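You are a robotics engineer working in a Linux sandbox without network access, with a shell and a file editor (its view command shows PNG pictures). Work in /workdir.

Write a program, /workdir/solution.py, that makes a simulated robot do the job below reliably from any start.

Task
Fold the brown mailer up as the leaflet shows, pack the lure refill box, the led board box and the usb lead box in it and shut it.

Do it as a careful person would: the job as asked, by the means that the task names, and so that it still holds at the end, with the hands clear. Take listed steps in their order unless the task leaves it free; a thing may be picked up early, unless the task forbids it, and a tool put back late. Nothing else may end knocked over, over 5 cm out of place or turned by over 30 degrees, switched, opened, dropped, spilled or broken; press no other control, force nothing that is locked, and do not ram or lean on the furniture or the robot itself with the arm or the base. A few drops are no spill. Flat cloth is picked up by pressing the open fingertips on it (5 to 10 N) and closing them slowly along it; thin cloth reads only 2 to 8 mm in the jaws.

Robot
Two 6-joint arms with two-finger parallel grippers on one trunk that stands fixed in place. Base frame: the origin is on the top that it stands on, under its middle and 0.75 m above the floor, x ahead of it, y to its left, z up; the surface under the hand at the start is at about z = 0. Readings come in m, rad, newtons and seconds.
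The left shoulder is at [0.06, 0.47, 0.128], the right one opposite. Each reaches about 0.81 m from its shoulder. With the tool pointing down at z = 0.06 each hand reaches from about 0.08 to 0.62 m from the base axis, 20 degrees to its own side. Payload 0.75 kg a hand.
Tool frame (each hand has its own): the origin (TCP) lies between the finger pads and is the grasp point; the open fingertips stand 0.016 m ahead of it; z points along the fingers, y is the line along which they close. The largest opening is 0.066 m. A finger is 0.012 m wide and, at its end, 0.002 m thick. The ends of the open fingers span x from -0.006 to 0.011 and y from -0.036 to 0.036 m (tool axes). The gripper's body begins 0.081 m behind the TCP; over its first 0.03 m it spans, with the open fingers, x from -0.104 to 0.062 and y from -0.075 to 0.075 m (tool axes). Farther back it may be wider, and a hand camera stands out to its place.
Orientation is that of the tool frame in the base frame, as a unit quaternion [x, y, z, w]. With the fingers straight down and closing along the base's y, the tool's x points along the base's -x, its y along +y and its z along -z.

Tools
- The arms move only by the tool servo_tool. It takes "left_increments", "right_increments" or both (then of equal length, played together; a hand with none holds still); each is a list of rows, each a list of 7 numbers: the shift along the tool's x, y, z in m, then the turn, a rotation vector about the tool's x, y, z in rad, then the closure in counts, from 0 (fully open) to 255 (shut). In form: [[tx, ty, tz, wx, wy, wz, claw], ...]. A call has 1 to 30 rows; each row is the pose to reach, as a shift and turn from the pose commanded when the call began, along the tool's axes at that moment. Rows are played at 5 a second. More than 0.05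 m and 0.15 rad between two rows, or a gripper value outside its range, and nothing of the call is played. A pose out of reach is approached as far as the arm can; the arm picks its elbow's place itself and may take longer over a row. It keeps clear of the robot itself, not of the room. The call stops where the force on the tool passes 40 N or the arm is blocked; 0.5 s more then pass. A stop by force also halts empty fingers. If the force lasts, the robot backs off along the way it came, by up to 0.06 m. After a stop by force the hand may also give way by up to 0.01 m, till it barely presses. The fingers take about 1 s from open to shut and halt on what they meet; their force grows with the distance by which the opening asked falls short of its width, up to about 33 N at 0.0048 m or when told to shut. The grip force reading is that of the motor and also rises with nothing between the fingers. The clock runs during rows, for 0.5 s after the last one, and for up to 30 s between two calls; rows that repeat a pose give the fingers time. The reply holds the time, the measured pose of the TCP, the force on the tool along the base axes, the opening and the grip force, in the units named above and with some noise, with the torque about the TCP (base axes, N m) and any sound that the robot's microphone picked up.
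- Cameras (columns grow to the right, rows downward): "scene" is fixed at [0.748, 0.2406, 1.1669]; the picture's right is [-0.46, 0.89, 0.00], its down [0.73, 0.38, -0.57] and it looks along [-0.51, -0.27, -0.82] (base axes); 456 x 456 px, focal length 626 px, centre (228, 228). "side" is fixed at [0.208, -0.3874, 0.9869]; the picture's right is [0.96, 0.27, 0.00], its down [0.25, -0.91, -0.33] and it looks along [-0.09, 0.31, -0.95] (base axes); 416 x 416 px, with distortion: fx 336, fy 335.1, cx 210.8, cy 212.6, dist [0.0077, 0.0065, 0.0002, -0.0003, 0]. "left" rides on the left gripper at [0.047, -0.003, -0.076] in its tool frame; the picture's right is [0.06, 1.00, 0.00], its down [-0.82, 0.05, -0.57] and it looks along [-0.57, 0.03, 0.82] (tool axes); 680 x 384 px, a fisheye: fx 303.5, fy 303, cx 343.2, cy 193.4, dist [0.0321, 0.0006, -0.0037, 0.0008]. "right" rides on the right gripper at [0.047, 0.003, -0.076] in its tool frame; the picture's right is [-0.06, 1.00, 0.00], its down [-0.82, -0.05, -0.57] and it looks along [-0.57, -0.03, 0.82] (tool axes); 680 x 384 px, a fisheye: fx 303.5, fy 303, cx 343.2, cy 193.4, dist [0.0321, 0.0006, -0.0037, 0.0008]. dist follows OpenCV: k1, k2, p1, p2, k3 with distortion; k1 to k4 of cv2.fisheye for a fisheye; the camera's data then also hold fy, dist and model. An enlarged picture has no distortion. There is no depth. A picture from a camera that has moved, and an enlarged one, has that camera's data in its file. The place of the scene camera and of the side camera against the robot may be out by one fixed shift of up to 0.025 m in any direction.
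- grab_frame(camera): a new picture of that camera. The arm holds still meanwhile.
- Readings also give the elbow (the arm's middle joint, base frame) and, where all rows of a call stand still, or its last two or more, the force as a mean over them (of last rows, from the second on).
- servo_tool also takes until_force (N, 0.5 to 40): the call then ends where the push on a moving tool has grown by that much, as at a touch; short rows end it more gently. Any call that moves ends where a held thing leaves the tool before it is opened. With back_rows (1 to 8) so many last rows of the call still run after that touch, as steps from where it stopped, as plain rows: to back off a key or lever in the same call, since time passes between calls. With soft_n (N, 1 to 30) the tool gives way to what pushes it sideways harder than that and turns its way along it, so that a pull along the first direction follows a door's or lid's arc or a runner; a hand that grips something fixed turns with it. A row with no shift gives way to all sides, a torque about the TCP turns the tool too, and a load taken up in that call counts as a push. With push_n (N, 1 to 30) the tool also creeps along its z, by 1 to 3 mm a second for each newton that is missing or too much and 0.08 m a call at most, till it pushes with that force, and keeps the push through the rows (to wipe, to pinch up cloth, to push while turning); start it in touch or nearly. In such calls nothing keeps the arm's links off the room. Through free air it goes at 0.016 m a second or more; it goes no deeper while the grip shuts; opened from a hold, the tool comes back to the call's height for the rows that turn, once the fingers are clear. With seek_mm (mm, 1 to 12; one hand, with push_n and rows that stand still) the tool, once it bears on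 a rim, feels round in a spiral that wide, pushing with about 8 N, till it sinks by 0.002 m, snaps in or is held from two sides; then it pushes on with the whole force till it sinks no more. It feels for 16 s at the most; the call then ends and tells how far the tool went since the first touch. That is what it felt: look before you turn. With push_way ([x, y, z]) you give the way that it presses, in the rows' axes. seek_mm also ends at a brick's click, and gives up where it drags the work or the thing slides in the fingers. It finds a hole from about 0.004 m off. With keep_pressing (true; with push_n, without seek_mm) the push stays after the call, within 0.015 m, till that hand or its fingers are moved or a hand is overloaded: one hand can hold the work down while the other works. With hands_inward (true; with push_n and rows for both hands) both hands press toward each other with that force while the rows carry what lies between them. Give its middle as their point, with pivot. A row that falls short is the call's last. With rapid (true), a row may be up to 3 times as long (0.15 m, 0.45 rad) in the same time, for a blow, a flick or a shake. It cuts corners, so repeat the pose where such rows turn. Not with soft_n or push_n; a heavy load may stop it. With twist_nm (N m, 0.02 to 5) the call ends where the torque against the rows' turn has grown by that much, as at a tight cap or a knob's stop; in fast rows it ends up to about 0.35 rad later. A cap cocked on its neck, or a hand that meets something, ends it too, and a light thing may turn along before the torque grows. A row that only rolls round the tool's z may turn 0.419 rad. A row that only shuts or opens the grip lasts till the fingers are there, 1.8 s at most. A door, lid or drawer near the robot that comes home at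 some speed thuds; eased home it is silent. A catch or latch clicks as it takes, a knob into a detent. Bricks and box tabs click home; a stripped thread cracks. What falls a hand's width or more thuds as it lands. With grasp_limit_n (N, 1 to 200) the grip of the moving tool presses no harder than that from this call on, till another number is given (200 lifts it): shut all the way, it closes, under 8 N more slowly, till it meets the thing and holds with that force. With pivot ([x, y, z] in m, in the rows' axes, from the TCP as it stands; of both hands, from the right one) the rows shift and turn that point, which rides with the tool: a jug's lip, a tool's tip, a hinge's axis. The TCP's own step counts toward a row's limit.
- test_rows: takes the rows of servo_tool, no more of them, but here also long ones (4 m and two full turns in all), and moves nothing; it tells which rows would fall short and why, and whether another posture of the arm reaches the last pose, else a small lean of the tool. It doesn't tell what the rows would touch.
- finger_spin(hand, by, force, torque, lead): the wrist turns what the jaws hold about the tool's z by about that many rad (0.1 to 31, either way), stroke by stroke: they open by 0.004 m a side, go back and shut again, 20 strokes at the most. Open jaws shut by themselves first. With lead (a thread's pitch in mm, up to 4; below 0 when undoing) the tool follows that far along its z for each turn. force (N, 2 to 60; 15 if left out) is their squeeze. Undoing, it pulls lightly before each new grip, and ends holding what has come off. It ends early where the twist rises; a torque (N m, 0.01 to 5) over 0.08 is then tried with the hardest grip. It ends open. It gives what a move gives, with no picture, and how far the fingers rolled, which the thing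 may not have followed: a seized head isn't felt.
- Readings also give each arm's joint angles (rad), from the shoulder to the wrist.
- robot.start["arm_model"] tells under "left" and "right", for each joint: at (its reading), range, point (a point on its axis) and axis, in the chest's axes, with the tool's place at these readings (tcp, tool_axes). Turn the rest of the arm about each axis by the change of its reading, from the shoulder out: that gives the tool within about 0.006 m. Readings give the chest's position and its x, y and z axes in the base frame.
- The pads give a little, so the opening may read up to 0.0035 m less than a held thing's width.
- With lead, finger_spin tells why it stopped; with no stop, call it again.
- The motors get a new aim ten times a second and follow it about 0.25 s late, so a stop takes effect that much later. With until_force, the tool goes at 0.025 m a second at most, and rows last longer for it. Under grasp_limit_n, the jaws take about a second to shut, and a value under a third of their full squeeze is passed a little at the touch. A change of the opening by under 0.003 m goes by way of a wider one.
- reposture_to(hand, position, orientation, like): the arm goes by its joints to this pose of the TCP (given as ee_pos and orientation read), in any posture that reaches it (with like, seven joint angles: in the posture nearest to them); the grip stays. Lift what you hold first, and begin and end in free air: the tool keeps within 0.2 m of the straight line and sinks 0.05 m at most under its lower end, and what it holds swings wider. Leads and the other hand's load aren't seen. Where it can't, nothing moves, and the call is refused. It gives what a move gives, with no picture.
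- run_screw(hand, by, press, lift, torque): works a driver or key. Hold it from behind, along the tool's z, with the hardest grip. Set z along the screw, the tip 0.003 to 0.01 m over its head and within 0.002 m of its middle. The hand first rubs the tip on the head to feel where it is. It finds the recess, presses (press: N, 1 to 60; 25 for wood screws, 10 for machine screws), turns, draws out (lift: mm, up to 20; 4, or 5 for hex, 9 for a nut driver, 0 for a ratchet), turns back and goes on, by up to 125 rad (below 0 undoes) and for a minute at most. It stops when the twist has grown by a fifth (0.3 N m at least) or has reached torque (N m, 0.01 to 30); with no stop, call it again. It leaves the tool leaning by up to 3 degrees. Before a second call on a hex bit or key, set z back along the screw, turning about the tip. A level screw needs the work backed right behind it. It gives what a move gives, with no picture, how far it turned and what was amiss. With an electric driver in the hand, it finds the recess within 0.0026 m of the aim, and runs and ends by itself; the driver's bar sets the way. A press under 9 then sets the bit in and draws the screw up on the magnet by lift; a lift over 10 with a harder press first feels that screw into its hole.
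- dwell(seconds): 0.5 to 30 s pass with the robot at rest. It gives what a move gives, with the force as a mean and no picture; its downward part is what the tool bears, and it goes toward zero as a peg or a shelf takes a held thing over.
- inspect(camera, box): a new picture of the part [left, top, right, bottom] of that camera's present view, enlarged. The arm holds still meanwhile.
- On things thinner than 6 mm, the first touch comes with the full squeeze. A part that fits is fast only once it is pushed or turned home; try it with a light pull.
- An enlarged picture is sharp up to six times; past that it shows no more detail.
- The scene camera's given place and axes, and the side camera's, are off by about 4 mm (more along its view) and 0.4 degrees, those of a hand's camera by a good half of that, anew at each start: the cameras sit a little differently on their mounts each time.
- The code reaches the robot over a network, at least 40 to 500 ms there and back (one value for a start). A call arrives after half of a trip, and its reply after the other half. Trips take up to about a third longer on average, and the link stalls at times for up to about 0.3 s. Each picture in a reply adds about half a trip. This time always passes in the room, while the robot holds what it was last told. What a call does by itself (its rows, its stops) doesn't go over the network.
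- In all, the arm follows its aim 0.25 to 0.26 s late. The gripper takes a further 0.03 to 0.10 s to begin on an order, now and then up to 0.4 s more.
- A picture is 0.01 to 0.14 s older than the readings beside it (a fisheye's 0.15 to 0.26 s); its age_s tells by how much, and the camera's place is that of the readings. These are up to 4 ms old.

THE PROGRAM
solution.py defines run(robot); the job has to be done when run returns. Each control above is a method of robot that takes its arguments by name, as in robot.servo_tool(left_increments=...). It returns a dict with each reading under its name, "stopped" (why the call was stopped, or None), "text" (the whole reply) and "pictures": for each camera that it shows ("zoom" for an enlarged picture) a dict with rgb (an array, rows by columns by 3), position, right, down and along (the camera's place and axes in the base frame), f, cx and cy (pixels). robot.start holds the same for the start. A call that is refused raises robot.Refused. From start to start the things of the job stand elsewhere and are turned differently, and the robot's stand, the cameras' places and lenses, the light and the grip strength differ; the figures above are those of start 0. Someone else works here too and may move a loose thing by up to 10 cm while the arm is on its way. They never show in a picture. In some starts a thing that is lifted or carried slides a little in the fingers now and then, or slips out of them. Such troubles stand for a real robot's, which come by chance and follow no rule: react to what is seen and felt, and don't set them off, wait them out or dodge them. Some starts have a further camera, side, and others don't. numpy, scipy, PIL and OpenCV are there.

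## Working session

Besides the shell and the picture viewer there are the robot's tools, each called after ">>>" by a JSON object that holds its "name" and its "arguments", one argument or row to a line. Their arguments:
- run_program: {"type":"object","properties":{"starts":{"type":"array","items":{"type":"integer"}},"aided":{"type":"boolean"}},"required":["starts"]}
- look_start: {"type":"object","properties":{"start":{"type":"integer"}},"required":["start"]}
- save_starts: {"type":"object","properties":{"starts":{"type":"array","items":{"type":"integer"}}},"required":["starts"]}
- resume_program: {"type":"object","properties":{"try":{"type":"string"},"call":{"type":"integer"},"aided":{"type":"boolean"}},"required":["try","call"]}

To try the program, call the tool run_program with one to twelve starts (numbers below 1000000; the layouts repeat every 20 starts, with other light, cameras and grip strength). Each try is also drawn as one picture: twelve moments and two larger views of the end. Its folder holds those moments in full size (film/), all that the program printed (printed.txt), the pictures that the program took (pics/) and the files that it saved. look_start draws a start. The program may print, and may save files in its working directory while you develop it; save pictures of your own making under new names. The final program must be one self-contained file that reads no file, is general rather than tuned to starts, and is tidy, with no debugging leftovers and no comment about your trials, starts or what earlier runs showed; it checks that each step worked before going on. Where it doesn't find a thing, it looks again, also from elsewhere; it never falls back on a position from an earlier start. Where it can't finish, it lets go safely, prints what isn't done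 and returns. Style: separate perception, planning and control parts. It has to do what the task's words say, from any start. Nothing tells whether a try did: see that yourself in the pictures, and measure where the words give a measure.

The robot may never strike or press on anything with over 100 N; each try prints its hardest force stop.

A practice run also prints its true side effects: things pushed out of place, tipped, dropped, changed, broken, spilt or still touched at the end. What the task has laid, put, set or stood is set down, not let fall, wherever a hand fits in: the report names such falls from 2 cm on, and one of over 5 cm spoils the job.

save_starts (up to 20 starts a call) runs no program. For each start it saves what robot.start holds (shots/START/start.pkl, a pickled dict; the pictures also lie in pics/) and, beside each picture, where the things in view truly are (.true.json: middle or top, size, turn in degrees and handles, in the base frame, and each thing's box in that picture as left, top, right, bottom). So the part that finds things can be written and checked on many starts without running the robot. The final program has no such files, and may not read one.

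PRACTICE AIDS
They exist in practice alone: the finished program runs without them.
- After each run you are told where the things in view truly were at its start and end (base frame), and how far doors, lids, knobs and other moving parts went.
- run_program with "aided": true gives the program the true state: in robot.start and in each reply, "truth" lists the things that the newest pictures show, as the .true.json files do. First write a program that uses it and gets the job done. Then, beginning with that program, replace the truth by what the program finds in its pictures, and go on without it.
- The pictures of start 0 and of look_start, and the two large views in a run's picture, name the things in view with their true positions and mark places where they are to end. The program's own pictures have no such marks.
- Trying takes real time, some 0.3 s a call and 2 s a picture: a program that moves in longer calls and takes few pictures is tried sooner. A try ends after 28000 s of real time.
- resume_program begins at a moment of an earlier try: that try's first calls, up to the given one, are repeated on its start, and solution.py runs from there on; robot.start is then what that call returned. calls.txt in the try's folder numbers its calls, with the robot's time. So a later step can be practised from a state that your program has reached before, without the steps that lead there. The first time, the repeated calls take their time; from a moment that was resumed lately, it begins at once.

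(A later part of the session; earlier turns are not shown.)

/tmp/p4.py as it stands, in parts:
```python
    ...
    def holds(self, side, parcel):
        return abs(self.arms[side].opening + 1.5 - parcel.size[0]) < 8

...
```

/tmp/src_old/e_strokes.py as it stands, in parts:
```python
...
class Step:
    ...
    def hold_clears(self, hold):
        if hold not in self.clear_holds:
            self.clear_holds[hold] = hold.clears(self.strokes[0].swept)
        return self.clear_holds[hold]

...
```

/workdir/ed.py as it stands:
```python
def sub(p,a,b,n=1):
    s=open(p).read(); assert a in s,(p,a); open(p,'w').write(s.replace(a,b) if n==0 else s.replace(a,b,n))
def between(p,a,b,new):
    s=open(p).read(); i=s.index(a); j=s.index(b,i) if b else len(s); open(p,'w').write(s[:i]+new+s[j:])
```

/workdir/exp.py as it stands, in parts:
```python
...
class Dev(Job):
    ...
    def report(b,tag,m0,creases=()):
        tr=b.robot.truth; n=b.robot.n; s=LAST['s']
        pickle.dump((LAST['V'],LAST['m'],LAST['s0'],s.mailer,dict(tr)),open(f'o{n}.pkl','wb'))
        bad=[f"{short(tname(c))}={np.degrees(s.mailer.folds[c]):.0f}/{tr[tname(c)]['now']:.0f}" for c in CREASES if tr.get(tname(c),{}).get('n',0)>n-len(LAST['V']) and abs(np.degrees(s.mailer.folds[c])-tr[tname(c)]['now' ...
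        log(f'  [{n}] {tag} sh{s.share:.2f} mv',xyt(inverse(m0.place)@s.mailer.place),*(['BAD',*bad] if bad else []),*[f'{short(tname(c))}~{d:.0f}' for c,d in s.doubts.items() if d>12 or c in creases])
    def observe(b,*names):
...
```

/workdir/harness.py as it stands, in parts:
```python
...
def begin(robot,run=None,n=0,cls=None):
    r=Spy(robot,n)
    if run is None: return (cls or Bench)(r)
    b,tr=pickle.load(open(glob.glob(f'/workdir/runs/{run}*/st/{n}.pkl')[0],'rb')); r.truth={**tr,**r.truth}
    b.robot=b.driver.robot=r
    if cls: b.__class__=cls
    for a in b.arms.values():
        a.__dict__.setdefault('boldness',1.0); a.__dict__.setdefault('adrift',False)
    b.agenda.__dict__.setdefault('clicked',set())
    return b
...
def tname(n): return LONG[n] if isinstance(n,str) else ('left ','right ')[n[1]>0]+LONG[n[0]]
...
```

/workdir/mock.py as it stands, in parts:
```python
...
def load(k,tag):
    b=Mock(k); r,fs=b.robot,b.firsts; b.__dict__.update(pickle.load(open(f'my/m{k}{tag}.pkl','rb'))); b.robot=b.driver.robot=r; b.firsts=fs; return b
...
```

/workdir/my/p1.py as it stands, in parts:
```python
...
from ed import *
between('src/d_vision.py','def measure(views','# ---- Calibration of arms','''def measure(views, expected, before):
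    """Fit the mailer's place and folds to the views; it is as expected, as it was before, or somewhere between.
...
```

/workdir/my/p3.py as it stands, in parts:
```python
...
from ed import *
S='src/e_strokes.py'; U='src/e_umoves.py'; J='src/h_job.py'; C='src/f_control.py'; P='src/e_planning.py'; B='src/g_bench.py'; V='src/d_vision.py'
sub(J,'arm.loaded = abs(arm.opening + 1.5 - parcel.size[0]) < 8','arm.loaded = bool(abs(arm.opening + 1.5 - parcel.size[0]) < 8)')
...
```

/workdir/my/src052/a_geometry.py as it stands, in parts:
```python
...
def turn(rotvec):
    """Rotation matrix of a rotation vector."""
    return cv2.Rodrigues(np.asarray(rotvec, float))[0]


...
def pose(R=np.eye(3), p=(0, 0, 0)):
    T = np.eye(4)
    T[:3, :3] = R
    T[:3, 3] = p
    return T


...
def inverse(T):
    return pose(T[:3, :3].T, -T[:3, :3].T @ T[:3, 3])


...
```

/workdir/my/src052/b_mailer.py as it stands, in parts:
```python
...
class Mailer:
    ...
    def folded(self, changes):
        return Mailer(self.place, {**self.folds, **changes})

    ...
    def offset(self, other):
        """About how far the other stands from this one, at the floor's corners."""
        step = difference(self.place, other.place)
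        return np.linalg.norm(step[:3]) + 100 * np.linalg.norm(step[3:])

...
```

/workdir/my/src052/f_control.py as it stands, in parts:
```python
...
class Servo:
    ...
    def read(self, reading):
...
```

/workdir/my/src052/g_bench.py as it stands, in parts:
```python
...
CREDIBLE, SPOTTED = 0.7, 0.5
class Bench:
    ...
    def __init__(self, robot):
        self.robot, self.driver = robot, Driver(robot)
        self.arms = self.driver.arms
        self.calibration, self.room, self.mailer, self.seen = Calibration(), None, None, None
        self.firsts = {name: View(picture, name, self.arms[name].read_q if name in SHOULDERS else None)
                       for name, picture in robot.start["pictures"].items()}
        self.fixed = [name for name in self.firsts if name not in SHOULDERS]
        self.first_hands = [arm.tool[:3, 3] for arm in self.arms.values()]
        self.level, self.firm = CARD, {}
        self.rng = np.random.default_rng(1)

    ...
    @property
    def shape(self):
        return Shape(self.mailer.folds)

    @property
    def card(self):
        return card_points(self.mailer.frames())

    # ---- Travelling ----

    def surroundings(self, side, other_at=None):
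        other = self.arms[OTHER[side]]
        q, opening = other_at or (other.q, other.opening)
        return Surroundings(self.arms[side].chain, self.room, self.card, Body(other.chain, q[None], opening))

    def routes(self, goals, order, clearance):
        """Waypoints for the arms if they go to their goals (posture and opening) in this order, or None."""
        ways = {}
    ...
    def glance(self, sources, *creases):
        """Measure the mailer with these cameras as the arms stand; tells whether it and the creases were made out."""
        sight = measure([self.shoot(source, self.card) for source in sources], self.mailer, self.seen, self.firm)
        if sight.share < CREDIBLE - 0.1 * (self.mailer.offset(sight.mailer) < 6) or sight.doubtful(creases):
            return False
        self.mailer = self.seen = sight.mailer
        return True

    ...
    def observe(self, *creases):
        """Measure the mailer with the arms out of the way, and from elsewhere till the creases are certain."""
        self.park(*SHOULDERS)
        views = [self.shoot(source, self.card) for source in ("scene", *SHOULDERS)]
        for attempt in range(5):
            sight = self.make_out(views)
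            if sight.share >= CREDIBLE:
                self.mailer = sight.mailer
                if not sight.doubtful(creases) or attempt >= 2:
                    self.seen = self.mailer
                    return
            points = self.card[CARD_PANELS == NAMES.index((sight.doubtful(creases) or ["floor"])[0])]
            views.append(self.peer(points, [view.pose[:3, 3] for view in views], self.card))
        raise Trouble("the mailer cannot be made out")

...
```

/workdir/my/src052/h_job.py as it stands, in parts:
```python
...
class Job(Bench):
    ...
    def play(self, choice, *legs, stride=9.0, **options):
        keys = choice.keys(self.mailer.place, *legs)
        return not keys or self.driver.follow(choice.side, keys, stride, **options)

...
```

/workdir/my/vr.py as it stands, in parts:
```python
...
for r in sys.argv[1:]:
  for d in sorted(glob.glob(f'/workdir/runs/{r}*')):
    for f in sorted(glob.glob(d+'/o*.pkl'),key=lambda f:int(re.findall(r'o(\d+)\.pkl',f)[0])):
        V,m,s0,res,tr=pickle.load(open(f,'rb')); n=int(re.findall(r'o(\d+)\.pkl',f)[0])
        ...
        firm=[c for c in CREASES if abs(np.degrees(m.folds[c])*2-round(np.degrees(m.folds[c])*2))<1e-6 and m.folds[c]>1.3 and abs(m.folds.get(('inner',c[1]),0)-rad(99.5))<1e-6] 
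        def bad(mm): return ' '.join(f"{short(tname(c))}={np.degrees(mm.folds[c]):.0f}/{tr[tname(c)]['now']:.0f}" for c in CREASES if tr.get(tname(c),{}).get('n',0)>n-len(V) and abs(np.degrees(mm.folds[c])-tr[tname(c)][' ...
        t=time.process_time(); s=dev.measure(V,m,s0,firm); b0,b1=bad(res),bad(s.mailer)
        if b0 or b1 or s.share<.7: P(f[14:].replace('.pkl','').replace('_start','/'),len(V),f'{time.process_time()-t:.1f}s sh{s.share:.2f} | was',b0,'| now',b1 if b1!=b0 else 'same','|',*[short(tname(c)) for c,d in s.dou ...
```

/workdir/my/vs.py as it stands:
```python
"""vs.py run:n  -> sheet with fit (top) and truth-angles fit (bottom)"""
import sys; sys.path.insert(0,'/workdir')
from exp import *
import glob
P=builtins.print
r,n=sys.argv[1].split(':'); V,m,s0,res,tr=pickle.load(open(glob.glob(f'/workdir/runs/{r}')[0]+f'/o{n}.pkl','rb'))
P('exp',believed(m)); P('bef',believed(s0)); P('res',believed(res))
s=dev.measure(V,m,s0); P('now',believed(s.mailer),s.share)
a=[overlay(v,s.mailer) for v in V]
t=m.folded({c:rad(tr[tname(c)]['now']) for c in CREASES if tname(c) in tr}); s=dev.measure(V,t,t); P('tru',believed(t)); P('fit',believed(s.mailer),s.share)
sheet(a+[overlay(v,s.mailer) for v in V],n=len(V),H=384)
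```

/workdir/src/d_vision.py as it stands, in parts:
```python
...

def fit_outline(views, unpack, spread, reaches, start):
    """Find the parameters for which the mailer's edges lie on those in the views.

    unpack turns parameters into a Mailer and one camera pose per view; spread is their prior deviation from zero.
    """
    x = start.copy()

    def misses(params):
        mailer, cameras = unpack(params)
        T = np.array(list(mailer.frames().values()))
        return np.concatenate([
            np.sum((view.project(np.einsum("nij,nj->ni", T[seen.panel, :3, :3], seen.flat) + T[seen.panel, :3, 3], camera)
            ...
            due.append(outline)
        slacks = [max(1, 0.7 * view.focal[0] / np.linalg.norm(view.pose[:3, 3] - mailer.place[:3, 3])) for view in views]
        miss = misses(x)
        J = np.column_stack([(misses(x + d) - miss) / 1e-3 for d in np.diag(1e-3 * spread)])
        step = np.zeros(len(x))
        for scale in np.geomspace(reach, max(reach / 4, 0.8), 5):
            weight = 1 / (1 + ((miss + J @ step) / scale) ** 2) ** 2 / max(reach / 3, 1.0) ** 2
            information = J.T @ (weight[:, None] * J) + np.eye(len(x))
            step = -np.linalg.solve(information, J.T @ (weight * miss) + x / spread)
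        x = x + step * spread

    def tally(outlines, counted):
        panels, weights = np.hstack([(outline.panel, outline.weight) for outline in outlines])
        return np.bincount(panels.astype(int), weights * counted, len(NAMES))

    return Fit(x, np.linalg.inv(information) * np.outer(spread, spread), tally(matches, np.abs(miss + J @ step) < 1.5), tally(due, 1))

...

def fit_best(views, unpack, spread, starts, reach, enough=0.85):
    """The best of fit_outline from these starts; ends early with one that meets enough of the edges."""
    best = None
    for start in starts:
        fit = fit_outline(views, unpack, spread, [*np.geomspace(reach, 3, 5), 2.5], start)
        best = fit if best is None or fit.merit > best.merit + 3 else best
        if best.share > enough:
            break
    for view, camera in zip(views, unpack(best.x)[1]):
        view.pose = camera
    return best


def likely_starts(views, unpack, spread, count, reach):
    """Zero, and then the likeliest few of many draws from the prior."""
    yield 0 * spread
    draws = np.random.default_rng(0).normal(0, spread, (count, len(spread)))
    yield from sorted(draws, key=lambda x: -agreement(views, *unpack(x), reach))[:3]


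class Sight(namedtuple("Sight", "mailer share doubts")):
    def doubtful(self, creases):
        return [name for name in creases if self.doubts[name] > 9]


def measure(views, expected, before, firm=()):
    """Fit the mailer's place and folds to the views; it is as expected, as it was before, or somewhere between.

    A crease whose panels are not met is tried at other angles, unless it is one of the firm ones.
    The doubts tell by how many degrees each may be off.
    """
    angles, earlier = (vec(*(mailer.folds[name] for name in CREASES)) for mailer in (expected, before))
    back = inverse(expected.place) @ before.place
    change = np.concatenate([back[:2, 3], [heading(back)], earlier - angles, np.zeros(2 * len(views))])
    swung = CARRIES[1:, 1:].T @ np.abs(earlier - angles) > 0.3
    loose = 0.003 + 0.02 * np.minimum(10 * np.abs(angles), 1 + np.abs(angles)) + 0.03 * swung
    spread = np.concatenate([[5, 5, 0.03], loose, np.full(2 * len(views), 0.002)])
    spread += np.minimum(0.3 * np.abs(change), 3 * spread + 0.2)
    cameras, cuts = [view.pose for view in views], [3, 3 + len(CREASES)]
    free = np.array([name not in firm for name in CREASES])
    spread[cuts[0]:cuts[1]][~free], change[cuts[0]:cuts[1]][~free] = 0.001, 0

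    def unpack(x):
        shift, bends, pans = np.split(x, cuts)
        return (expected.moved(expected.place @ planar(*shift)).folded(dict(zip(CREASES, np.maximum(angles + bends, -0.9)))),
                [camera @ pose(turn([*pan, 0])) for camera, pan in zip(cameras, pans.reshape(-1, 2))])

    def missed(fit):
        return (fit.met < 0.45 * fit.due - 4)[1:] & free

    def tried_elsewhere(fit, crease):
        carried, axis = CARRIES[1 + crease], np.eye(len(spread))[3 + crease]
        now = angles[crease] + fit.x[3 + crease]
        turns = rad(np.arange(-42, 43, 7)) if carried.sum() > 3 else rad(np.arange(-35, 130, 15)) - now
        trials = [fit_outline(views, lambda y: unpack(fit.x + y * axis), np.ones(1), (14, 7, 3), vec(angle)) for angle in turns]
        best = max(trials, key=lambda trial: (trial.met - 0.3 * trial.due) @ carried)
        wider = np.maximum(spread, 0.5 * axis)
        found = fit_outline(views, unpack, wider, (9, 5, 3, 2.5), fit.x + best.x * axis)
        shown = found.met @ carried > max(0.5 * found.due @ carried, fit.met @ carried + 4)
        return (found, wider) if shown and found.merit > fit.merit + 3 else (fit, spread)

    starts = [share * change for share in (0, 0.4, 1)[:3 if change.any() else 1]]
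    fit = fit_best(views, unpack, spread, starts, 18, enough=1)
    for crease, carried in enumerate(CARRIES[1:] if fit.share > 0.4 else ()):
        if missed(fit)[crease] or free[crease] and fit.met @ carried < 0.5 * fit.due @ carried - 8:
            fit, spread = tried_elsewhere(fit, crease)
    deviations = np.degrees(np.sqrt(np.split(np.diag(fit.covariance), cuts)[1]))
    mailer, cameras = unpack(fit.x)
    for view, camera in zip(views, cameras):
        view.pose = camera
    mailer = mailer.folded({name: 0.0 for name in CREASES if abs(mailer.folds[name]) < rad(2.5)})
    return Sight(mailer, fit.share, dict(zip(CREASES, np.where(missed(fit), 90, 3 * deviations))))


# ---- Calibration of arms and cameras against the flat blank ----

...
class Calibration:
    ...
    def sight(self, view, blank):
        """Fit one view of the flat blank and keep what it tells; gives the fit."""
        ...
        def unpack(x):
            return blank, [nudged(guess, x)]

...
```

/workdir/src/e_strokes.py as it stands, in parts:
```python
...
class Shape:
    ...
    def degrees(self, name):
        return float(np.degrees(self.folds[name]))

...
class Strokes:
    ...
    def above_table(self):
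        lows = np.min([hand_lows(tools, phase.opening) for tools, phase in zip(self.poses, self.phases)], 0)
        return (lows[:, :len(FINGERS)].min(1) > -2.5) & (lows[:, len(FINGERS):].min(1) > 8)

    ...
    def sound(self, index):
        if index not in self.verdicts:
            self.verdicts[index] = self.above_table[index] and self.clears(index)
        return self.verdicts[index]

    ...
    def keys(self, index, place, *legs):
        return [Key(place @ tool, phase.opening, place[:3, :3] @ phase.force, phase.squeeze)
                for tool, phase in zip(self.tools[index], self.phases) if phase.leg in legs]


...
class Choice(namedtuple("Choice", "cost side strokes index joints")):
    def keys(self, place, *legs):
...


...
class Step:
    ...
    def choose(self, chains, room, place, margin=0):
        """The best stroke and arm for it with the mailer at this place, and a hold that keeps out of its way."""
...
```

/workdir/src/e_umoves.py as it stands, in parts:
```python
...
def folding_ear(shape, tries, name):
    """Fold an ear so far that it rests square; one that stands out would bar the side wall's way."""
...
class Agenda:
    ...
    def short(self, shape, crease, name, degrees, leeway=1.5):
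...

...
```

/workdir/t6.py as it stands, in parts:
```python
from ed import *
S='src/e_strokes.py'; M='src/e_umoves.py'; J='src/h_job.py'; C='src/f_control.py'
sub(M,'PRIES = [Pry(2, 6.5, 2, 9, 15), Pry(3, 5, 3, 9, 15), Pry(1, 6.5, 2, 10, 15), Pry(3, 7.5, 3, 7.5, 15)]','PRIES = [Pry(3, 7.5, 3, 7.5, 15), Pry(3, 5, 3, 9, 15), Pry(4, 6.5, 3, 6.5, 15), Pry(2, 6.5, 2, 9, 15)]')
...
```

```bash
cd /workdir && W=200 ./lg 052 0 | sed -n '/slide/,$p' | grep -v "^    snap\|anchor" | head -75
```

```text
 slide R:x=-40,y=20,azi=0,lea=0,rol=120 [  86.  -191.    32.9] -> [  66.  -191.    32.9] 2
  [44] NO sh0.68 mv [2.7 6.1 1.5] BAD RBE=-12/0
  [47] glance sh0.90 mv [-0.1  2.6 -0. ]
[49] set+grip r tip [-42.4  18.4   0.7] err [-1.6 -3.  -2.3] F [ 1.  2. 20.] op 0.0
  [53] glance sh0.96 mv [ 8.  -4.3 -0.4] FW~1
 plan ('lift', 'front') 1.01 R:alo=-62,asi=-16,fli=-1 3s
  [55] glance sh0.88 mv [ 3.1 -2.2 -0.5]
[58] grip r tip [ 64.1 -78.7  -0. ] err [ 0.3 -2.9 -3.1] F [ 1. -4. 33.] op 59.5
[59] raise r tip [ 65.4 -73.    0.6] err [ 1.5  2.5 -3.7] F [ -8. -13.  25.] op 58.7
[60] fold r tip [ 65.6 -51.5  24. ] err [ 1.8 13.  -6.6] F [-6.  0. 27.] op 58.0
  [63] glance sh0.96 mv [ 1.2 23.1 -0.3] FW~1
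== FW=14 call 63 t=102 cpu=19 @13:04:19 | FW=15 | [66, -172, 2] 32 t0
 plan ('lift', 'front') 1.04 R:alo=-62,asi=-16,fli=-1 0s
  [65] glance sh0.98 mv [ 1.2 -0.2 -0.1]
[68] grip r tip [ 63.8 -87.8   1.7] err [ 0.  -1.  -2.5] F [-9. -7. 17.] op 58.2
[69] fold r tip [ 64.5 -71.6  24.7] err [ 0.9  4.1 -3.4] F [-10.  -9.  29.] op 57.4
  [72] glance sh0.96 mv [-0.2  1.4  0.2] FW~1
== FW=29 call 72 t=114 cpu=19 @13:04:41 | FW=30 | [68, -171, 2] 32 t0
 plan ('lift', 'front') 1.88 R:alo=62,asi=0,fli=-1 0s
  [74] glance sh0.97 mv [-2.9 -0.4  0.2]
[77] grip r tip [-61.7 -83.    0.9] err [-1.4 -1.6 -2.1] F [-2. -1.  7.] op 41.4
   TEXT 78 ['stopped in row 2 (right hand): the held thing left the tool; the commanded pose is now the measured one']
[79] fold r tip [-61.3 -68.4  14.7] err [-0.8  2.5 -9.7] F [ -3. -12.  25.] op 35.9
   TEXT 80 ['stopped in row 2 (right hand): the force on the tool passed its limit at 42 N (the readings are from after the stop); the commanded pose is now the measured one']
[80] back+open+leave STOPPED r tip [-61.1 -71.5  19.9] err [0. 0. 0.] F [-1. -1.  8.] op 43.9
  [83] glance sh0.88 mv [ 2.4 -0.1 -0.2] FW~1
== FW=51 call 83 t=128 cpu=19 @13:05:10 | FW=51 | [70, -171, 2] 32 t0
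 slide R:alo=-40,asi=0,fli=-1 [  67.6 -169.4   31.6] -> [ 167.6 -189.4   51.6] 6
  [86] glance sh0.72 mv [  0.2 -15.3   0.8] BAD FW=55/51
 plan ('lift', 'front') 0.91 R:alo=-30,asi=-16,fli=-1 1s
  [88] glance sh0.77 mv [-4.5  9.1 -0.3]
[91] grip r tip [ 31.5 -69.    1.2] err [-0.2  1.1 -3. ] F [-7. -2. 18.] op 14.8
[92] fold r tip [ 33.3 -55.6   1.7] err [ 1.6  0.7 -4.6] F [ -8. -13.  29.] op 1.9
  [95] glance sh0.92 mv [10.6  2.7 -0.5] FW~1
== FW=67 call 95 t=149 cpu=21 @13:05:49 | FW=66 | [75, -171, 2] 32 t0
 plan ('overfold', 'front') 0.28 R:alo=-45,asi=0,fli=-1 0s
  [97] glance sh0.72 mv [ 3.1 -0.5 -0.5]
[99] set+grip r tip [ 44.1 -57.2   0.7] err [-2.5 -1.6 -2.3] F [-0. -3. 32.] op 65.1
   TEXT 100 ['stopped in row 20 (right hand): the force on the tool passed its limit at 40 N (the readings are from after the stop); the commanded pose is now the measured one']
[100] fold STOPPED r tip [ 45.9 -34.3   9.3] err [0. 0. 0.] F [ -9. -13.  31.] op 21.1
   TEXT 101 ['stopped in row 5 (right hand): the force on the tool passed its limit at 40 N (the readings are from after the stop); the commanded pose is now the measured one']
  [103] glance sh0.85 mv [-0.8  9.7  0.8] FW~1
== FW=92 call 103 t=163 cpu=22 @13:06:18 | FW=93 RBE=2 | [73, -160, 2] 32 t0
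 slide R:alo=40,asi=0,fli=-1 [  71.8 -160.1   32. ] -> [ 131.8 -120.1 -158. ] 18
  [106] NO sh0.15 mv [-2.7 -1.   1.5] BAD FW=94/76 FW~90
  [109] glance sh0.89 mv [-12.2  11.5  -4.7]
 slide R:alo=40,asi=0,fli=-1 [  55.4 -156.8   27.3] -> [ 155.4 -116.8 -162.7] 19
  [111] glance sh0.69 mv [-0.5 -3.7 -0.1]
[113] set+grip r tip [-37.2 -67.2  45.5] err [ 1.  -1.1  2.1] F [ 1.  0. -1.] op 2.4
  [118] glance sh0.92 mv [-2.9  4.7  0.3] FW~1
 plan ('lift', 'back') 0.99 R:azi=135,lea=46,rol=90,fol=0,ris=0 L:alo=60,asi=0,fli=-1 4s
  [123] glance sh0.75 mv [ 0.8  2.1 -1.3] BAD LBE=-4/1
[125] set+grip l tip [-58.3 -69.7  38.9] err [-0.  -0.3 -3.6] F [-1. -2. -0.] op 1.9
[126] rock l tip [-46.2 -69.6  94.4] err [ 1.9  0.1 -9.2] F [-0. -1. -3.] op 1.9
[128] down l tip [-53.2 -74.   39.4] err [ 5.  -4.4 -3.1] F [ 3. -7. 17.] op 2.1
[129] shift l tip [-57.6 -36.6   2.6] err [ 0.5 -7.8 -0.4] F [-0. -8. 31.] op 65.8
[130] fold r tip [-92.2  61.3 136.2] err [ -1.  -10.    0.3] F [ 4.  3. -0.] op 0.2
  [136] NO sh0.62 mv [ 10.9 -11.2  -1.3] BAD BW=30/37 BW~90
  [141] seen sh0.86 mv [10.9 -6.4 -0.9] BW~1
== FW=76 BW=38 call 141 t=234 cpu=29 @13:09:21 | BW=37 FW=76? | [148, -114, 2] -165 t0
 slide R:alo=40,asi=0,fli=1 [ 147.1 -119.6 -164.7] -> [ 267.1 -219.6 -104.7] 7
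  [143] NO sh0.66 mv [-3.4 -5.4 -0.2]
  [146] glance sh0.82 mv [-2.8 -5.5 -0.2]
[148] set+grip r tip [-41.5 -66.1  42.3] err [ 0.2  0.7 -0.9] F [ 1.  2. -1.] op 2.0
  [152] glance sh0.84 mv [ 0.2 -0.7  0.1] FW~1
 plan ('overfold', 'back') 2.13 R:azi=45,lea=48,rol=90,fol=0,ris=0 L:x=-158,y=0,azi=180,lea=40,rol=180 3s
  [156] glance sh0.71 mv [ 5.2  0.1 -0.1]
[158] set+grip l tip [-160.4    0.2    5.4] err [-3.6  0.2 -2.4] F [ 8.  8. 19.] op 59.3
   TEXT 161 ['stopped in row 13 (right hand): the force on the tool passed its limit at 43 N (the readings are from after the stop); the commanded pose is now the measured one']
[161] fold STOPPED r tip [58.9 11.1 45.2] err [0. 0. 0.] F [13.  6. 39.] op 0.0
  [166] NO sh0.07 mv [-0.1 -6.8 -3.5] BAD BW=36/79 L=0/6 FW~90 BW~4 TF~90 LFE~90 LBE~90 LLW~90 LOW~90 LIW~90 RFE~90 RBE~90 RLW~90 ROW~90 RIW~90
  [173] seen sh0.86 mv [ -4.4 -71.8 -29.6] BW~1
== FW=74 BW=71 L=4 call 173 t=279 cpu=35 @13:11:07 | BW=69 FW=74 L=6 | [198, -199, 2] -134 t0
 slide R:alo=40,asi=0,fli=1 [ 196.8 -202.3 -134.2] -> [ 256.8 -142.3   -4.2] 16
  [175] glance sh0.75 mv [  3.5 -10.7  -0. ] BAD FW=78/74
```

```bash
cd /workdir && python3 - <<'E'
from ed import *
p='src/d_vision.py'
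sub(p,"def fit_outline(views, unpack, spread, reaches, start):","def fit_outline(views, unpack, spread, reaches, start, centre=0):")
sub(p,"spread is their prior deviation from zero.","spread is their prior deviation from the centre.")
sub(p,"J.T @ (weight * miss) + x / spread)","J.T @ (weight * miss) + (x - centre) / spread)")
between(p,"def fit_best(","def likely_starts",'''def narrowing(reach):
    return [*np.geomspace(reach, 3, 5), 2.5]


def fit_best(views, unpack, spread, starts, reach):
    """The best of fit_outline from these starts; ends early with one that is good enough."""
    best = None
    for start in starts:
        fit = fit_outline(views, unpack, spread, narrowing(reach), start)
        best = fit if best is None or fit.merit > best.merit + 3 else best
        if best.share > 0.85:
            break
    for view, camera in zip(views, unpack(best.x)[1]):
        view.pose = camera
    return best


''')
sub(p,"found = fit_outline(views, unpack, wider, (9, 5, 3, 2.5), fit.x + best.x * axis)","found = fit_outline(views, unpack, wider, (9, 5, 3, 2.5), fit.x + best.x * axis, centre)")
between(p,"    starts = [share * change for","    for crease, carried in enumerate",'''    centres = [share * change for share in (0, 0.4, 1)[:3 if change.any() else 1]]
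    rivals = [fit_outline(views, unpack, spread, narrowing(18), centre, centre) for centre in centres]
    fit, centre = max(zip(rivals, centres), key=lambda rival: rival[0].merit - 4 * rival[1].any())
    global DBG; DBG=rivals,change,angles
''')
sub(p,"""    mailer, cameras = unpack(fit.x)
    for view""","""    for rival in rivals:
        if rival.merit > fit.merit - 5:
            deviations = np.maximum(deviations, np.degrees(np.abs(np.split(rival.x - fit.x, cuts)[1])) / 5)
    mailer, cameras = unpack(fit.x)
    for view""")
s=open('my/vr.py').read()
s=s.replace("        if b0 or b1 or s.share<.7:","""        R,chg,ang=dev.DBG; i=np.abs(chg[3:3+len(CREASES)]).argmax(); c=CREASES[i]
        info=short(tname(c))+' '+' '.join(f'{np.degrees(ang[i]+r.x[3+i]):.0f}:{r.merit:.0f}({r.met@CARRIES[1+i]:.0f}/{r.due@CARRIES[1+i]:.0f})' for r in R)+f' ~{s.doubts[c]:.0f}'
        if b0 or b1 or s.doubts[c]>9 or os.environ.get('A'):""").replace("if d>80],flush","if d>80][:3],'|',info,flush")
open('my/vr.py','w').write(s)
E
(python3 my/vr.py 052 > my/vr1.txt &  python3 my/vr.py 051 050_start4 > my/vr2.txt; wait); cut -c1-190 my/vr1.txt my/vr2.txt | grep -v "was R[BF]E=[0-9]*/-*[0-9]* |"
```

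```text
052/0/o136 3 1.3s sh0.62 | was  | now same | BW | BW 34:53(127/198) 29:47(138/243) 12:-25(20/189) ~90
052/0/o166 3 0.5s sh0.09 | was BW=36/79 | now BW=34/79 | FW TF LFE | BW 79:-170(19/155) 77:-193(13/185) 34:-144(3/127) ~4
052/0/o196 3 2.9s sh0.74 | was BW=74/90 RBE=0/-17 | now same | RBE ROW | BW 79:84(71/174) 74:105(111/208) 74:115(137/235) ~1
052/11/o120 3 1.3s sh0.93 | was LBE=0/-19 | now same | | BW 89:173(140/179) 76:75(53/189) 56:23(27/188) ~1
052/11/o156 3 0.6s sh0.88 | was  | now same | | LFE 96:187(12/15) 73:183(3/10) 7:158(5/30) ~13
052/11/o436 3 0.5s sh0.91 | was  | now TF=140/88 | | L 89:266(105/125) 47:135(57/186) -3:93(4/135) ~1
052/2/o166 3 1.1s sh0.72 | was LLW=0/56 | now same | LFE | LBE 83:116(36/46) 55:107(29/48) -1:23(12/41) ~4
052/2/o201 3 0.5s sh0.86 | was FW=64/86 LFE=116/3 | now FW=64/86 LFE=134/3 | | LFE 134:174(9/21) 48:171(2/26) -38:165(4/38) ~52
052/2/o224 3 1.1s sh0.86 | was LFE=114/-0 | now same | LFE | RFE 93:116(21/22) 55:97(4/28) -2:96(7/32) ~2
052/5/o55 2 0.8s sh0.80 | was FW=20/0 | now  | RFE | FW 29:-78(1/51) 21:-79(1/50) -2:60(25/51) ~2
052/5/o235 3 2.2s sh0.57 | was  | now same | BW | BW 39:30(74/177) 16:10(9/129) -22:-10(6/162) ~90
052/5/o279 3 3.6s sh0.59 | was  | now same | BW RIW | BW 79:49(140/216) 55:-82(35/274) 39:-70(34/287) ~90
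052/5/o332 3 1.2s sh0.74 | was LBE=97/88 LWT=-26/-0 | now LBE=97/88 LWT=-25/-0 | | LBE 97:77(22/37) 54:5(7/40) -8:-14(4/18) ~4
052/5/o345 3 0.5s sh0.72 | was LBE=97/88 | now same | | LFE 116:69(14/31) 47:82(12/29) 1:94(23/26) ~1
052/5/o363 3 0.5s sh0.70 | was LFE=115/8 | now  | | LFE 114:74(12/31) 60:74(10/30) 0:89(23/26) ~1
052/5/o381 3 0.5s sh0.71 | was LFE=117/8 | now same | | LFE 117:93(12/32) 59:91(11/29) 19:95(14/26) ~59
051/3/o182 3 1.3s sh0.87 | was LBE=75/94 | now LBE=74/94 | | LBE 74:129(21/23) 45:125(17/26) -3:76(11/37) ~4
051/3/o195 3 0.6s sh0.86 | was  | now same | | LBE 99:163(24/33) 99:163(24/33) 78:165(21/33) ~13
051/3/o505 3 3.8s sh0.73 | was L=-13/91 | now L=-11/91 TF=45/88 | L TF LLW | L 90:25(8/48) 58:-66(23/196) -11:155(9/121) ~90
051/8/o13 2 0.3s sh0.71 | was FW=33/0 | now  | | FW 2:54(66/109) 2:54(66/109) 2:54(66/109) ~2
051/8/o190 3 0.5s sh0.82 | was LFE=0/9 | now same | | LFE 96:113(4/24) 17:125(4/6) -0:131(25/32) ~1
051/8/o203 3 0.5s sh0.33 | was LFE=96/9 | now LFE=-11/9 | FW LFE LBE | LFE 98:-82(4/20) 33:-80(3/8) -11:-70(2/41) ~90
050/4/o200 3 0.5s sh0.83 | was  | now same | | RFE 91:103(9/12) 90:104(9/12) 0:106(21/30) ~54
050/4/o398 3 0.5s sh0.66 | was  | now same | | RLW 98:74(7/12) 50:70(8/16) 20:71(3/10) ~47
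050/4/o447 3 0.5s sh0.13 | was L=54/6 TF=66/47 | now L=53/6 TF=66/47 | FW BW L | L 73:-359(18/389) 53:-284(35/303) 3:-324(1/160) ~90
050/4/o476 3 0.5s sh0.07 | was L=25/7 TF=89/65 | now L=21/7 TF=43/65 | FW BW L | L 81:-440(10/415) 50:-293(33/294) 21:-266(8/235) ~90
```

```bash
cd /workdir && sed -i '/global DBG/d' src/d_vision.py && python3 my/vs.py 052_start0:196;  W=200 ./lg 052 0 | sed -n '/call 173/,$p' | grep -v "^    snap\|anchor" | head -40
```

```text
exp FW=74 BW=83 L=6
bef FW=77 BW=65 L=7 ROW=3
res FW=75 BW=74 LBE=-14 ROW=3
now FW=75 BW=74 LBE=-13 ROW=3 0.7449557444329694
tru FW=74 BW=90 L=6 TF=1 LFE=-0 LBE=-17 LLW=1 LOW=0 LWT=-0 LIW=0 RFE=-0 RBE=-17 RLW=1 RWT=-0 RIW=0
fit FW=75 BW=90 L=5 LBE=-17 RBE=-18 0.784482564725778
== FW=74 BW=71 L=4 call 173 t=279 cpu=35 @13:11:07 | BW=69 FW=74 L=6 | [198, -199, 2] -134 t0
 slide R:alo=40,asi=0,fli=1 [ 196.8 -202.3 -134.2] -> [ 256.8 -142.3   -4.2] 16
  [175] glance sh0.75 mv [  3.5 -10.7  -0. ] BAD FW=78/74
[177] set+grip r tip [-41.5 -66.7  41.8] err [ 0.1  1.7 -1. ] F [-0.  0.  0.] op 2.5
  [182] glance sh0.77 mv [-10.2  -2.2  -0.3] FW~1
 plan ('overfold', 'back') 1.3 L:azi=150,lea=48,rol=180,fol=0,ris=0 R:x=158,y=0,azi=330,lea=40,rol=180 3s
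  [186] glance sh0.75 mv [ 1.1 -4.3  0.4]
[188] set+grip r tip [156.6   1.1  10. ] err [-0.2  0.5  2. ] F [-6. -5. 30.] op 59.4
[190] fold l tip [-58.1   5.1  42. ] err [-3.9 -5.3  7.8] F [-2. 12. 17.] op 0.2
  [196] glance sh0.74 mv [ 2.3 -1.1  1.2] BAD BW=74/90 L=0/6 RBE=0/-17 BW~1 RBE~90
== FW=75 BW=74 LBE=-14 ROW=3 call 196 t=332 cpu=41 @13:12:56 | BW=90 FW=74? LBE=-17 L=6 RBE=-17 | [248, -146, 2] -3 t0
 plan ('overfold', 'back') 1.3 L:azi=150,lea=48,rol=225,fol=0,ris=0 R:x=158,y=0,azi=330,lea=40,rol=180 1s
  [200] NO sh0.56 mv [ 1.6 -0.3  0.4] BAD BW=73/90 L=0/6 RBE=0/-17 FW~90 RBE~90 RLW~90 ROW~90
  [204] glance sh0.76 mv [-0.6  0.9 -0.1] BAD BW=94/90 L=0/6 RBE=0/-17 RBE~90
[206] set+grip r tip [158.6   1.1   9.8] err [1.6 0.4 2. ] F [-3. -4. 33.] op 59.5
[208] fold l tip [-57.6   7.5  35.2] err [-3.7 -2.2  5.7] F [-0. 13. 16.] op 0.2
  [214] glance sh0.72 mv [-0.7 -2.7  1.1] BAD L=0/5 RBE=0/-27 BW~0 RBE~90
== FW=70 BW=97 LBE=-28 ROW=3 call 214 t=371 cpu=50 @13:14:08 | BW=93 FW=74? LBE=-26 L=5 RBE=-27 | [248, -148, 2] -2 t0
FAILED Trouble("the arms cannot get at the mailer to fold ('back ear', -1)")
```

View /workdir/my/g.png

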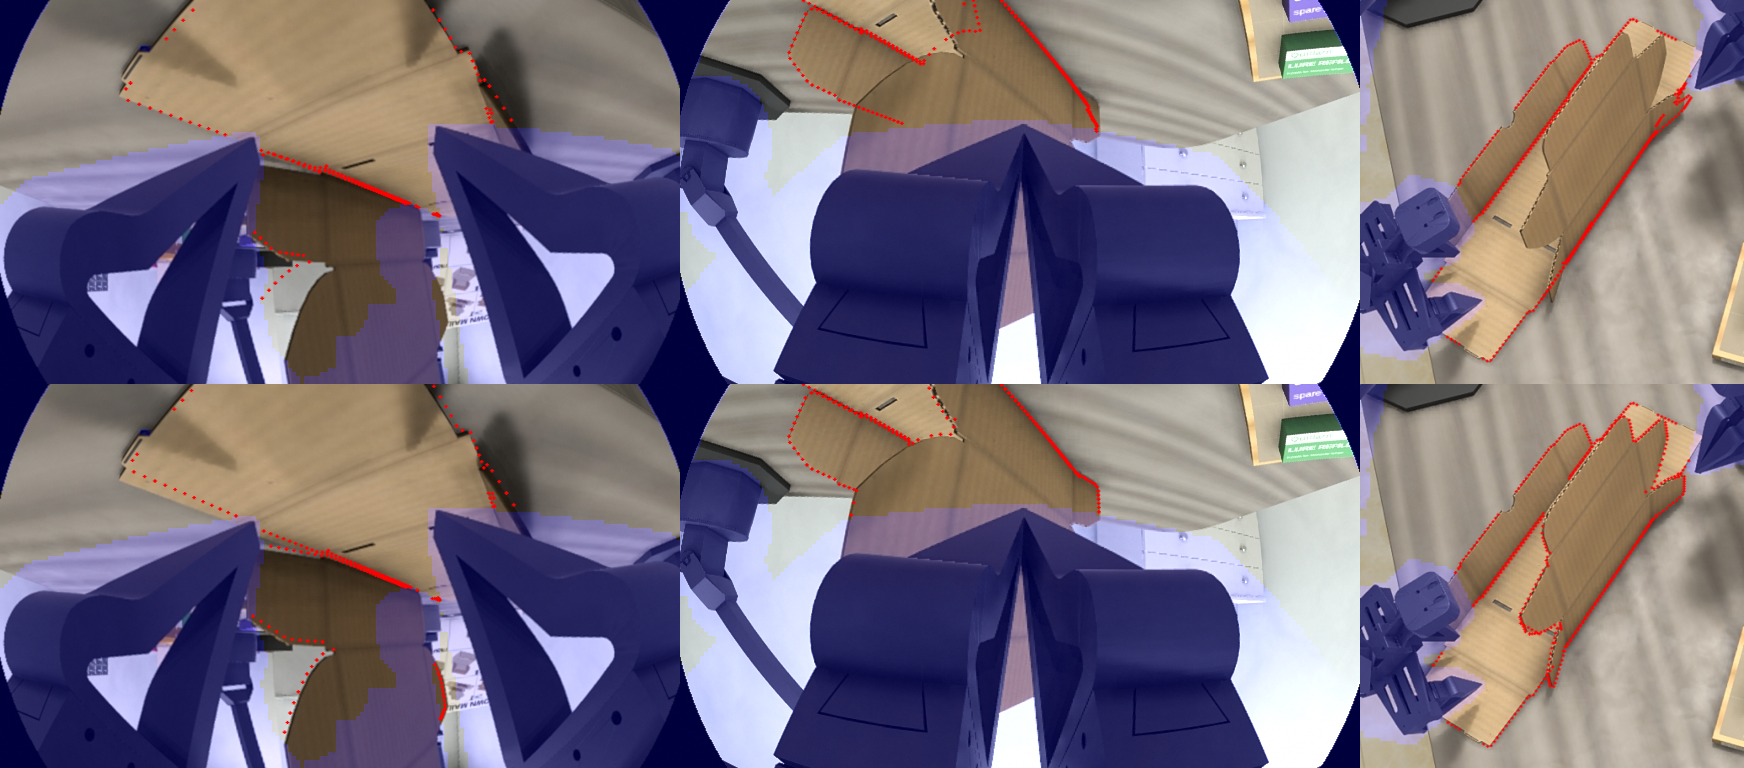

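```bash
cd /workdir && python3 - <<'E'
from ed import *
p='src/d_vision.py'
sub(p,"earlier - angles, np.zeros(2 * len(views))])","earlier - angles, np.zeros(5 * len(views))])")
sub(p,"loose, np.full(2 * len(views), 0.002)])","loose, np.tile([0.002, 0.002, 1.2, 1.2, 1.2], len(views))])")
sub(p,"        shift, bends, pans = np.split(x, cuts)","        shift, bends, slips = np.split(x, cuts)")
sub(p,"[camera @ pose(turn([*pan, 0])) for camera, pan in zip(cameras, pans.reshape(-1, 2))])","[camera @ pose(turn([*slip[:2], 0]), slip[2:]) for camera, slip in zip(cameras, slips.reshape(-1, 5))])")
E
cat > my/vh.py <<'E'
import sys; sys.path.insert(0,'/workdir')
from exp import *
import glob,re
P=builtins.print
for r in sys.argv[1:]:
  for d in sorted(glob.glob(f'/workdir/runs/{r}')):
    b,_=pickle.load(open(sorted(glob.glob(d+'/st/*.pkl'))[0],'rb')); old=dict(re.findall(r'\[(\d+)\] \w+ sh([\d.]+)',open(d+'/out.txt').read()))
    for f in sorted(glob.glob(d+'/o*.pkl'),key=lambda f:int(re.findall(r'o(\d+)\.pkl',f)[0])):
        V,m,s0,res,tr=pickle.load(open(f,'rb')); n=int(re.findall(r'o(\d+)\.pkl',f)[0])
        if len(V)<2: continue
        for v in V: v.pose=b.calibration.camera(v)
        p0=[v.pose[:3,3].copy() for v in V]
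        def bad(mm): return ' '.join(f"{short(tname(c))}={np.degrees(mm.folds[c]):.0f}/{tr[tname(c)]['now']:.0f}" for c in CREASES if tr.get(tname(c),{}).get('n',0)>n-len(V) and abs(np.degrees(mm.folds[c])-tr[tname(c)]['now'])>6)
        s=dev.measure(V,m,s0); b0,b1=bad(res),bad(s.mailer)
        P(n,old.get(str(n)),f'{s.share:.2f}',*[v.source[0]+str((v.pose[:3,3]-p).round().astype(int).tolist()).replace(' ','') for v,p in zip(V,p0)],'d',xyt(inverse(res.place)@s.mailer.place).round(),*(['|',b0,'|',b1] if b0!=b1 else []),flush=True)
E
(python3 my/vh.py 052_start0 > my/vr1.txt &  python3 my/vh.py 052_start5 > my/vr2.txt; wait); cut -c1-150 my/vr1.txt; tail -n 22 my/vr2.txt | cut -c1-150
```

```text
42 0.94 0.94 s[0,0,0] s[0,0,0] d [-0.  0. -0.]
47 0.90 0.93 r[1,-1,1] s[0,0,0] s[0,0,0] d [-0. -1.  0.]
53 0.96 0.93 r[1,0,0] s[-1,0,0] d [-0. -1.  0.]
63 0.96 0.94 r[0,-1,0] s[0,0,-1] d [-0. -1.  0.]
72 0.96 0.97 r[0,-1,1] s[0,1,0] d [ 0. -1.  0.]
83 0.88 0.87 r[1,-1,1] s[-1,1,0] d [ 0. -1.  0.]
95 0.92 0.92 r[-1,-1,1] s[0,1,0] d [-0. -1.  0.]
103 0.85 0.86 r[0,0,1] s[0,0,-1] d [ 0. -1.  0.]
109 0.89 0.91 r[1,-1,0] s[0,0,0] s[0,1,-1] d [ 0. -1.  0.]
118 0.92 0.93 r[0,0,-1] s[0,0,0] d [-0. -0. -0.]
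123 0.75 0.73 l[0,1,4] r[0,-1,3] d [ 1. -0.  0.]
136 0.62 0.71 l[1,-1,-3] r[-1,0,-1] s[0,0,1] d [-1.  0.  0.] | BW=30/37 | BW=29/37
141 0.86 0.87 s[-1,-1,-1] l[1,0,-2] r[1,0,-1] d [-1. -0. -0.]
146 0.82 0.81 r[0,0,1] s[-1,0,-1] s[0,0,0] d [-0.  1.  0.]
152 0.84 0.81 r[0,0,0] s[0,0,1] d [ 0. -0. -0.]
156 0.71 0.70 l[1,0,1] r[-1,0,1] d [-0.  0. -0.]
166 0.07 0.12 l[0,0,0] r[-1,0,0] s[1,0,0] d [ 1. -4.  0.] | BW=36/79 L=0/6 | L=0/6
173 0.86 0.89 s[-1,0,0] l[1,-1,-4] r[1,1,0] d [0. 1. 0.]
182 0.77 0.78 r[0,0,-1] s[0,0,0] d [ 1. -0.  0.]
186 0.75 0.72 r[-1,-2,-1] l[0,2,0] d [ 1.  0. -1.]
196 0.74 0.78 r[-2,-1,-2] l[1,1,0] s[0,0,0] d [ 1. -0. -0.]
200 0.56 0.58 r[0,0,0] l[0,0,0] d [-0. -0.  0.]
204 0.76 0.88 r[-1,0,-2] l[0,0,-2] s[1,-1,1] s[0,1,0] d [-0. -0. -0.] | RBE=0/-17 | 
214 0.72 0.90 r[-1,0,-3] l[1,0,-2] s[0,0,0] d [ 1.  0. -0.] | RBE=0/-27 | 
268 0.86 0.88 r[0,-4,2] l[0,0,0] s[0,2,0] s[-1,2,0] d [-0.  3.  0.]
279 0.59 0.83 r[-1,-5,1] l[1,5,-5] s[0,1,0] d [-0. -5. -0.]
284 0.79 0.82 s[1,1,1] l[0,1,0] r[-1,-3,-1] d [0. 0. 0.]
288 0.53 0.53 r[0,-1,-4] l[0,1,-1] d [ 1. -0. -1.]
292 0.83 0.85 r[0,-1,-1] l[0,1,-1] s[0,0,0] s[0,0,1] d [-0. -0. -0.]
302 0.78 0.80 r[0,-5,0] l[0,4,0] s[0,1,1] d [-0.  2.  0.] |  | RBE=0/-11
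308 0.90 0.94 r[-1,-4,-1] s[0,2,0] s[0,1,2] d [ 1. -3. -0.]
315 0.80 0.81 r[0,0,-2] s[0,0,1] d [ 1. -0.  0.]
319 0.39 0.80 l[2,2,4] r[-2,-2,-5] d [ 3.  4. -3.]
323 0.81 0.90 l[1,3,0] r[-3,-3,-2] s[0,0,2] s[1,0,3] d [0. 4. 0.]
332 0.71 0.85 l[-1,3,-2] r[0,-3,0] s[1,1,0] d [ 1.  1. -0.] | LBE=97/88 LWT=-26/-0 | LIW=-20/-0
336 0.68 0.67 l[0,1,-1] r[0,-1,0] d [ 0.  0. -0.]
345 0.69 0.80 l[1,2,-1] r[-2,-3,-3] s[1,1,1] d [-2.  3. -0.]
350 0.83 0.84 s[0,0,1] l[1,0,0] r[-1,0,1] d [-0. -0. -0.]
354 0.73 0.72 l[0,1,-1] r[0,-1,0] d [ 0.  0. -0.]
363 0.67 0.82 l[1,2,-1] r[-2,-3,-2] s[1,1,1] d [ 0.  4. -0.] | LFE=115/8 | LFE=0/8
368 0.83 0.82 s[0,0,1] l[1,0,-1] r[-1,0,0] d [-0. -0. -0.]
372 0.65 0.73 l[0,1,-1] r[0,-1,1] d [ 1.  0. -0.]
381 0.70 0.86 l[1,3,-1] r[-1,-3,-2] s[1,1,1] d [ 1.  3. -0.] | LFE=117/8 | LFE=17/8
386 0.85 0.86 s[0,0,1] l[1,0,-1] r[-1,0,1] d [-0. -0. -0.]
390 0.73 0.71 l[0,1,-1] r[0,-1,1] d [ 0.  0. -0.]
399 0.71 0.81 l[1,2,-1] r[-3,-3,-3] s[1,1,1] d [0. 4. 0.] | LFE=0/8 | 
```

```bash
cd /workdir && python3 - <<'E'
from ed import *
p='src/d_vision.py'
sub(p,"1.2, 1.2, 1.2]","1.5, 1.5, 1.5]")
sub(p,'"mailer share doubts")):','"mailer share doubts slips")):')
sub(p,"    The doubts tell by how many degrees each may be off.\n","    The doubts tell by how many degrees each may be off, the slips how far each camera is from where it was believed.\n")
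between(p,"    mailer, cameras = unpack(fit.x)\n    for view","# ---- Calibration of arms",'''    (mailer, cameras), slips = unpack(fit.x), {}
    for view, camera, believed in zip(views, cameras, poses):
        view.pose, slips[view.source] = camera, (camera - believed)[:3, 3]
    mailer = mailer.folded({name: 0.0 for name in CREASES if abs(mailer.folds[name]) < rad(2.5)})
    return Sight(mailer, fit.share, dict(zip(CREASES, np.where(missed(fit), 90, 3 * deviations))), slips)


''')
sub(p,"    cameras, cuts = [view.pose for view in views]","    poses, cuts = [view.pose for view in views]")
sub(p,"shift, bends, slips = np.split(x, cuts)","shift, bends, errors = np.split(x, cuts)")
sub(p,"[camera @ pose(turn([*slip[:2], 0]), slip[2:]) for camera, slip in zip(cameras, slips.reshape(-1, 5))])","[camera @ pose(turn([*error[:2], 0]), error[2:]) for camera, error in zip(poses, errors.reshape(-1, 5))])")
p='src/g_bench.py'
sub(p,"""        if sight.share < CREDIBLE - 0.1 * (self.mailer.offset(sight.mailer) < 6) or sight.doubtful(creases):
            return False
        self.mailer = self.seen = sight.mailer
""","""        needed = CREDIBLE + (0.09 if creases else -0.1 * (self.mailer.offset(sight.mailer) < 6))
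        if sight.share < needed or sight.doubtful(creases):
            return False
        self.mailer, self.seen, self.slips = sight.mailer, sight.mailer, sight.slips
""")
sub(p,"                    self.seen = self.mailer\n","                    self.seen, self.slips = self.mailer, {}\n")
sub(p,"self.level, self.firm = CARD, {}","self.level, self.firm, self.slips = CARD, {}, {}")
sub(p,"""    # ---- Travelling ----
""",'''    def place_for(self, side):
        """Where an arm has to take the mailer to be, by what its own camera showed last."""
        return pose(p=-self.slips.get(side, NO_FORCE)) @ self.mailer.place

    # ---- Travelling ----
''')
sub(p,"-self.slips.get(side, NO_FORCE)","-self.slips.get(side, np.zeros(3))")
p='src/h_job.py'
sub(p,"keys = choice.keys(self.mailer.place, *legs)","keys = choice.keys(self.place_for(choice.side), *legs)")
sub('harness.py',"    b.agenda.__dict__.setdefault('clicked',set())","    b.__dict__.setdefault('slips',{})")
E
cat > my/fm3.py <<'E'
import sys; sys.path.insert(0,'/workdir')
from exp import *
P=builtins.print
def probe(b,st):
    S=st.strokes; n=len(S.ways); idx=np.random.default_rng(0).permutation(n)[:300]
    r=[n,'table',S.above_table.sum(),'sound',sum(bool(S.sound(i)) for i in idx),'/',len(idx)]
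    if st.holds: h=np.random.default_rng(0).permutation(len(st.holds.ways))[:300]; r+=['holds',sum(bool(st.hold_clears(i)) for i in h),'/',len(h)]
    p=st.choose(b.chains,b.room,b.mailer.place); return r+[p and round(p.cost,2)]
if __name__=='__main__':
  b,_=pickle.load(open('runs/052_start0/st/214.pkl','rb'))
  for ch in ({},{'back':90},{('back ear',-1):-10},{'front':80},{'back':85,'front':80}):
    P(ch,*probe(b,folding_ear(b.shape.but(ch),0,('back ear',-1))))
  b,_=pickle.load(open('runs/052_start2/st/279.pkl','rb')); P(believed(b.mailer))
  for ch in ({},{('wing',-1):0}):
    P(ch,*probe(b,folding_ear(b.shape.but(ch),0,('front ear',-1))))
E
python3 my/fm3.py
```

```text
{} 1520 table 1048 sound 0 / 300 holds 3 / 300 None
{'back': 90} 1408 table 1228 sound 2 / 300 holds 7 / 300 None
{('back ear', -1): -10} 1640 table 1137 sound 0 / 300 holds 3 / 300 None
{'front': 80} 1520 table 1048 sound 0 / 300 holds 2 / 300 None
{'back': 85, 'front': 80} 1344 table 1137 sound 0 / 300 holds 5 / 300 None
FW=87 BW=86 LBE=86 LLW=57 RFE=90 RBE=90 ROW=90 RWT=80 RIW=99
{} 24 table 15 sound 0 / 24 holds 22 / 300 None
{('wing', -1): 0} 24 table 15 sound 15 / 24 holds 22 / 300 0.6
```

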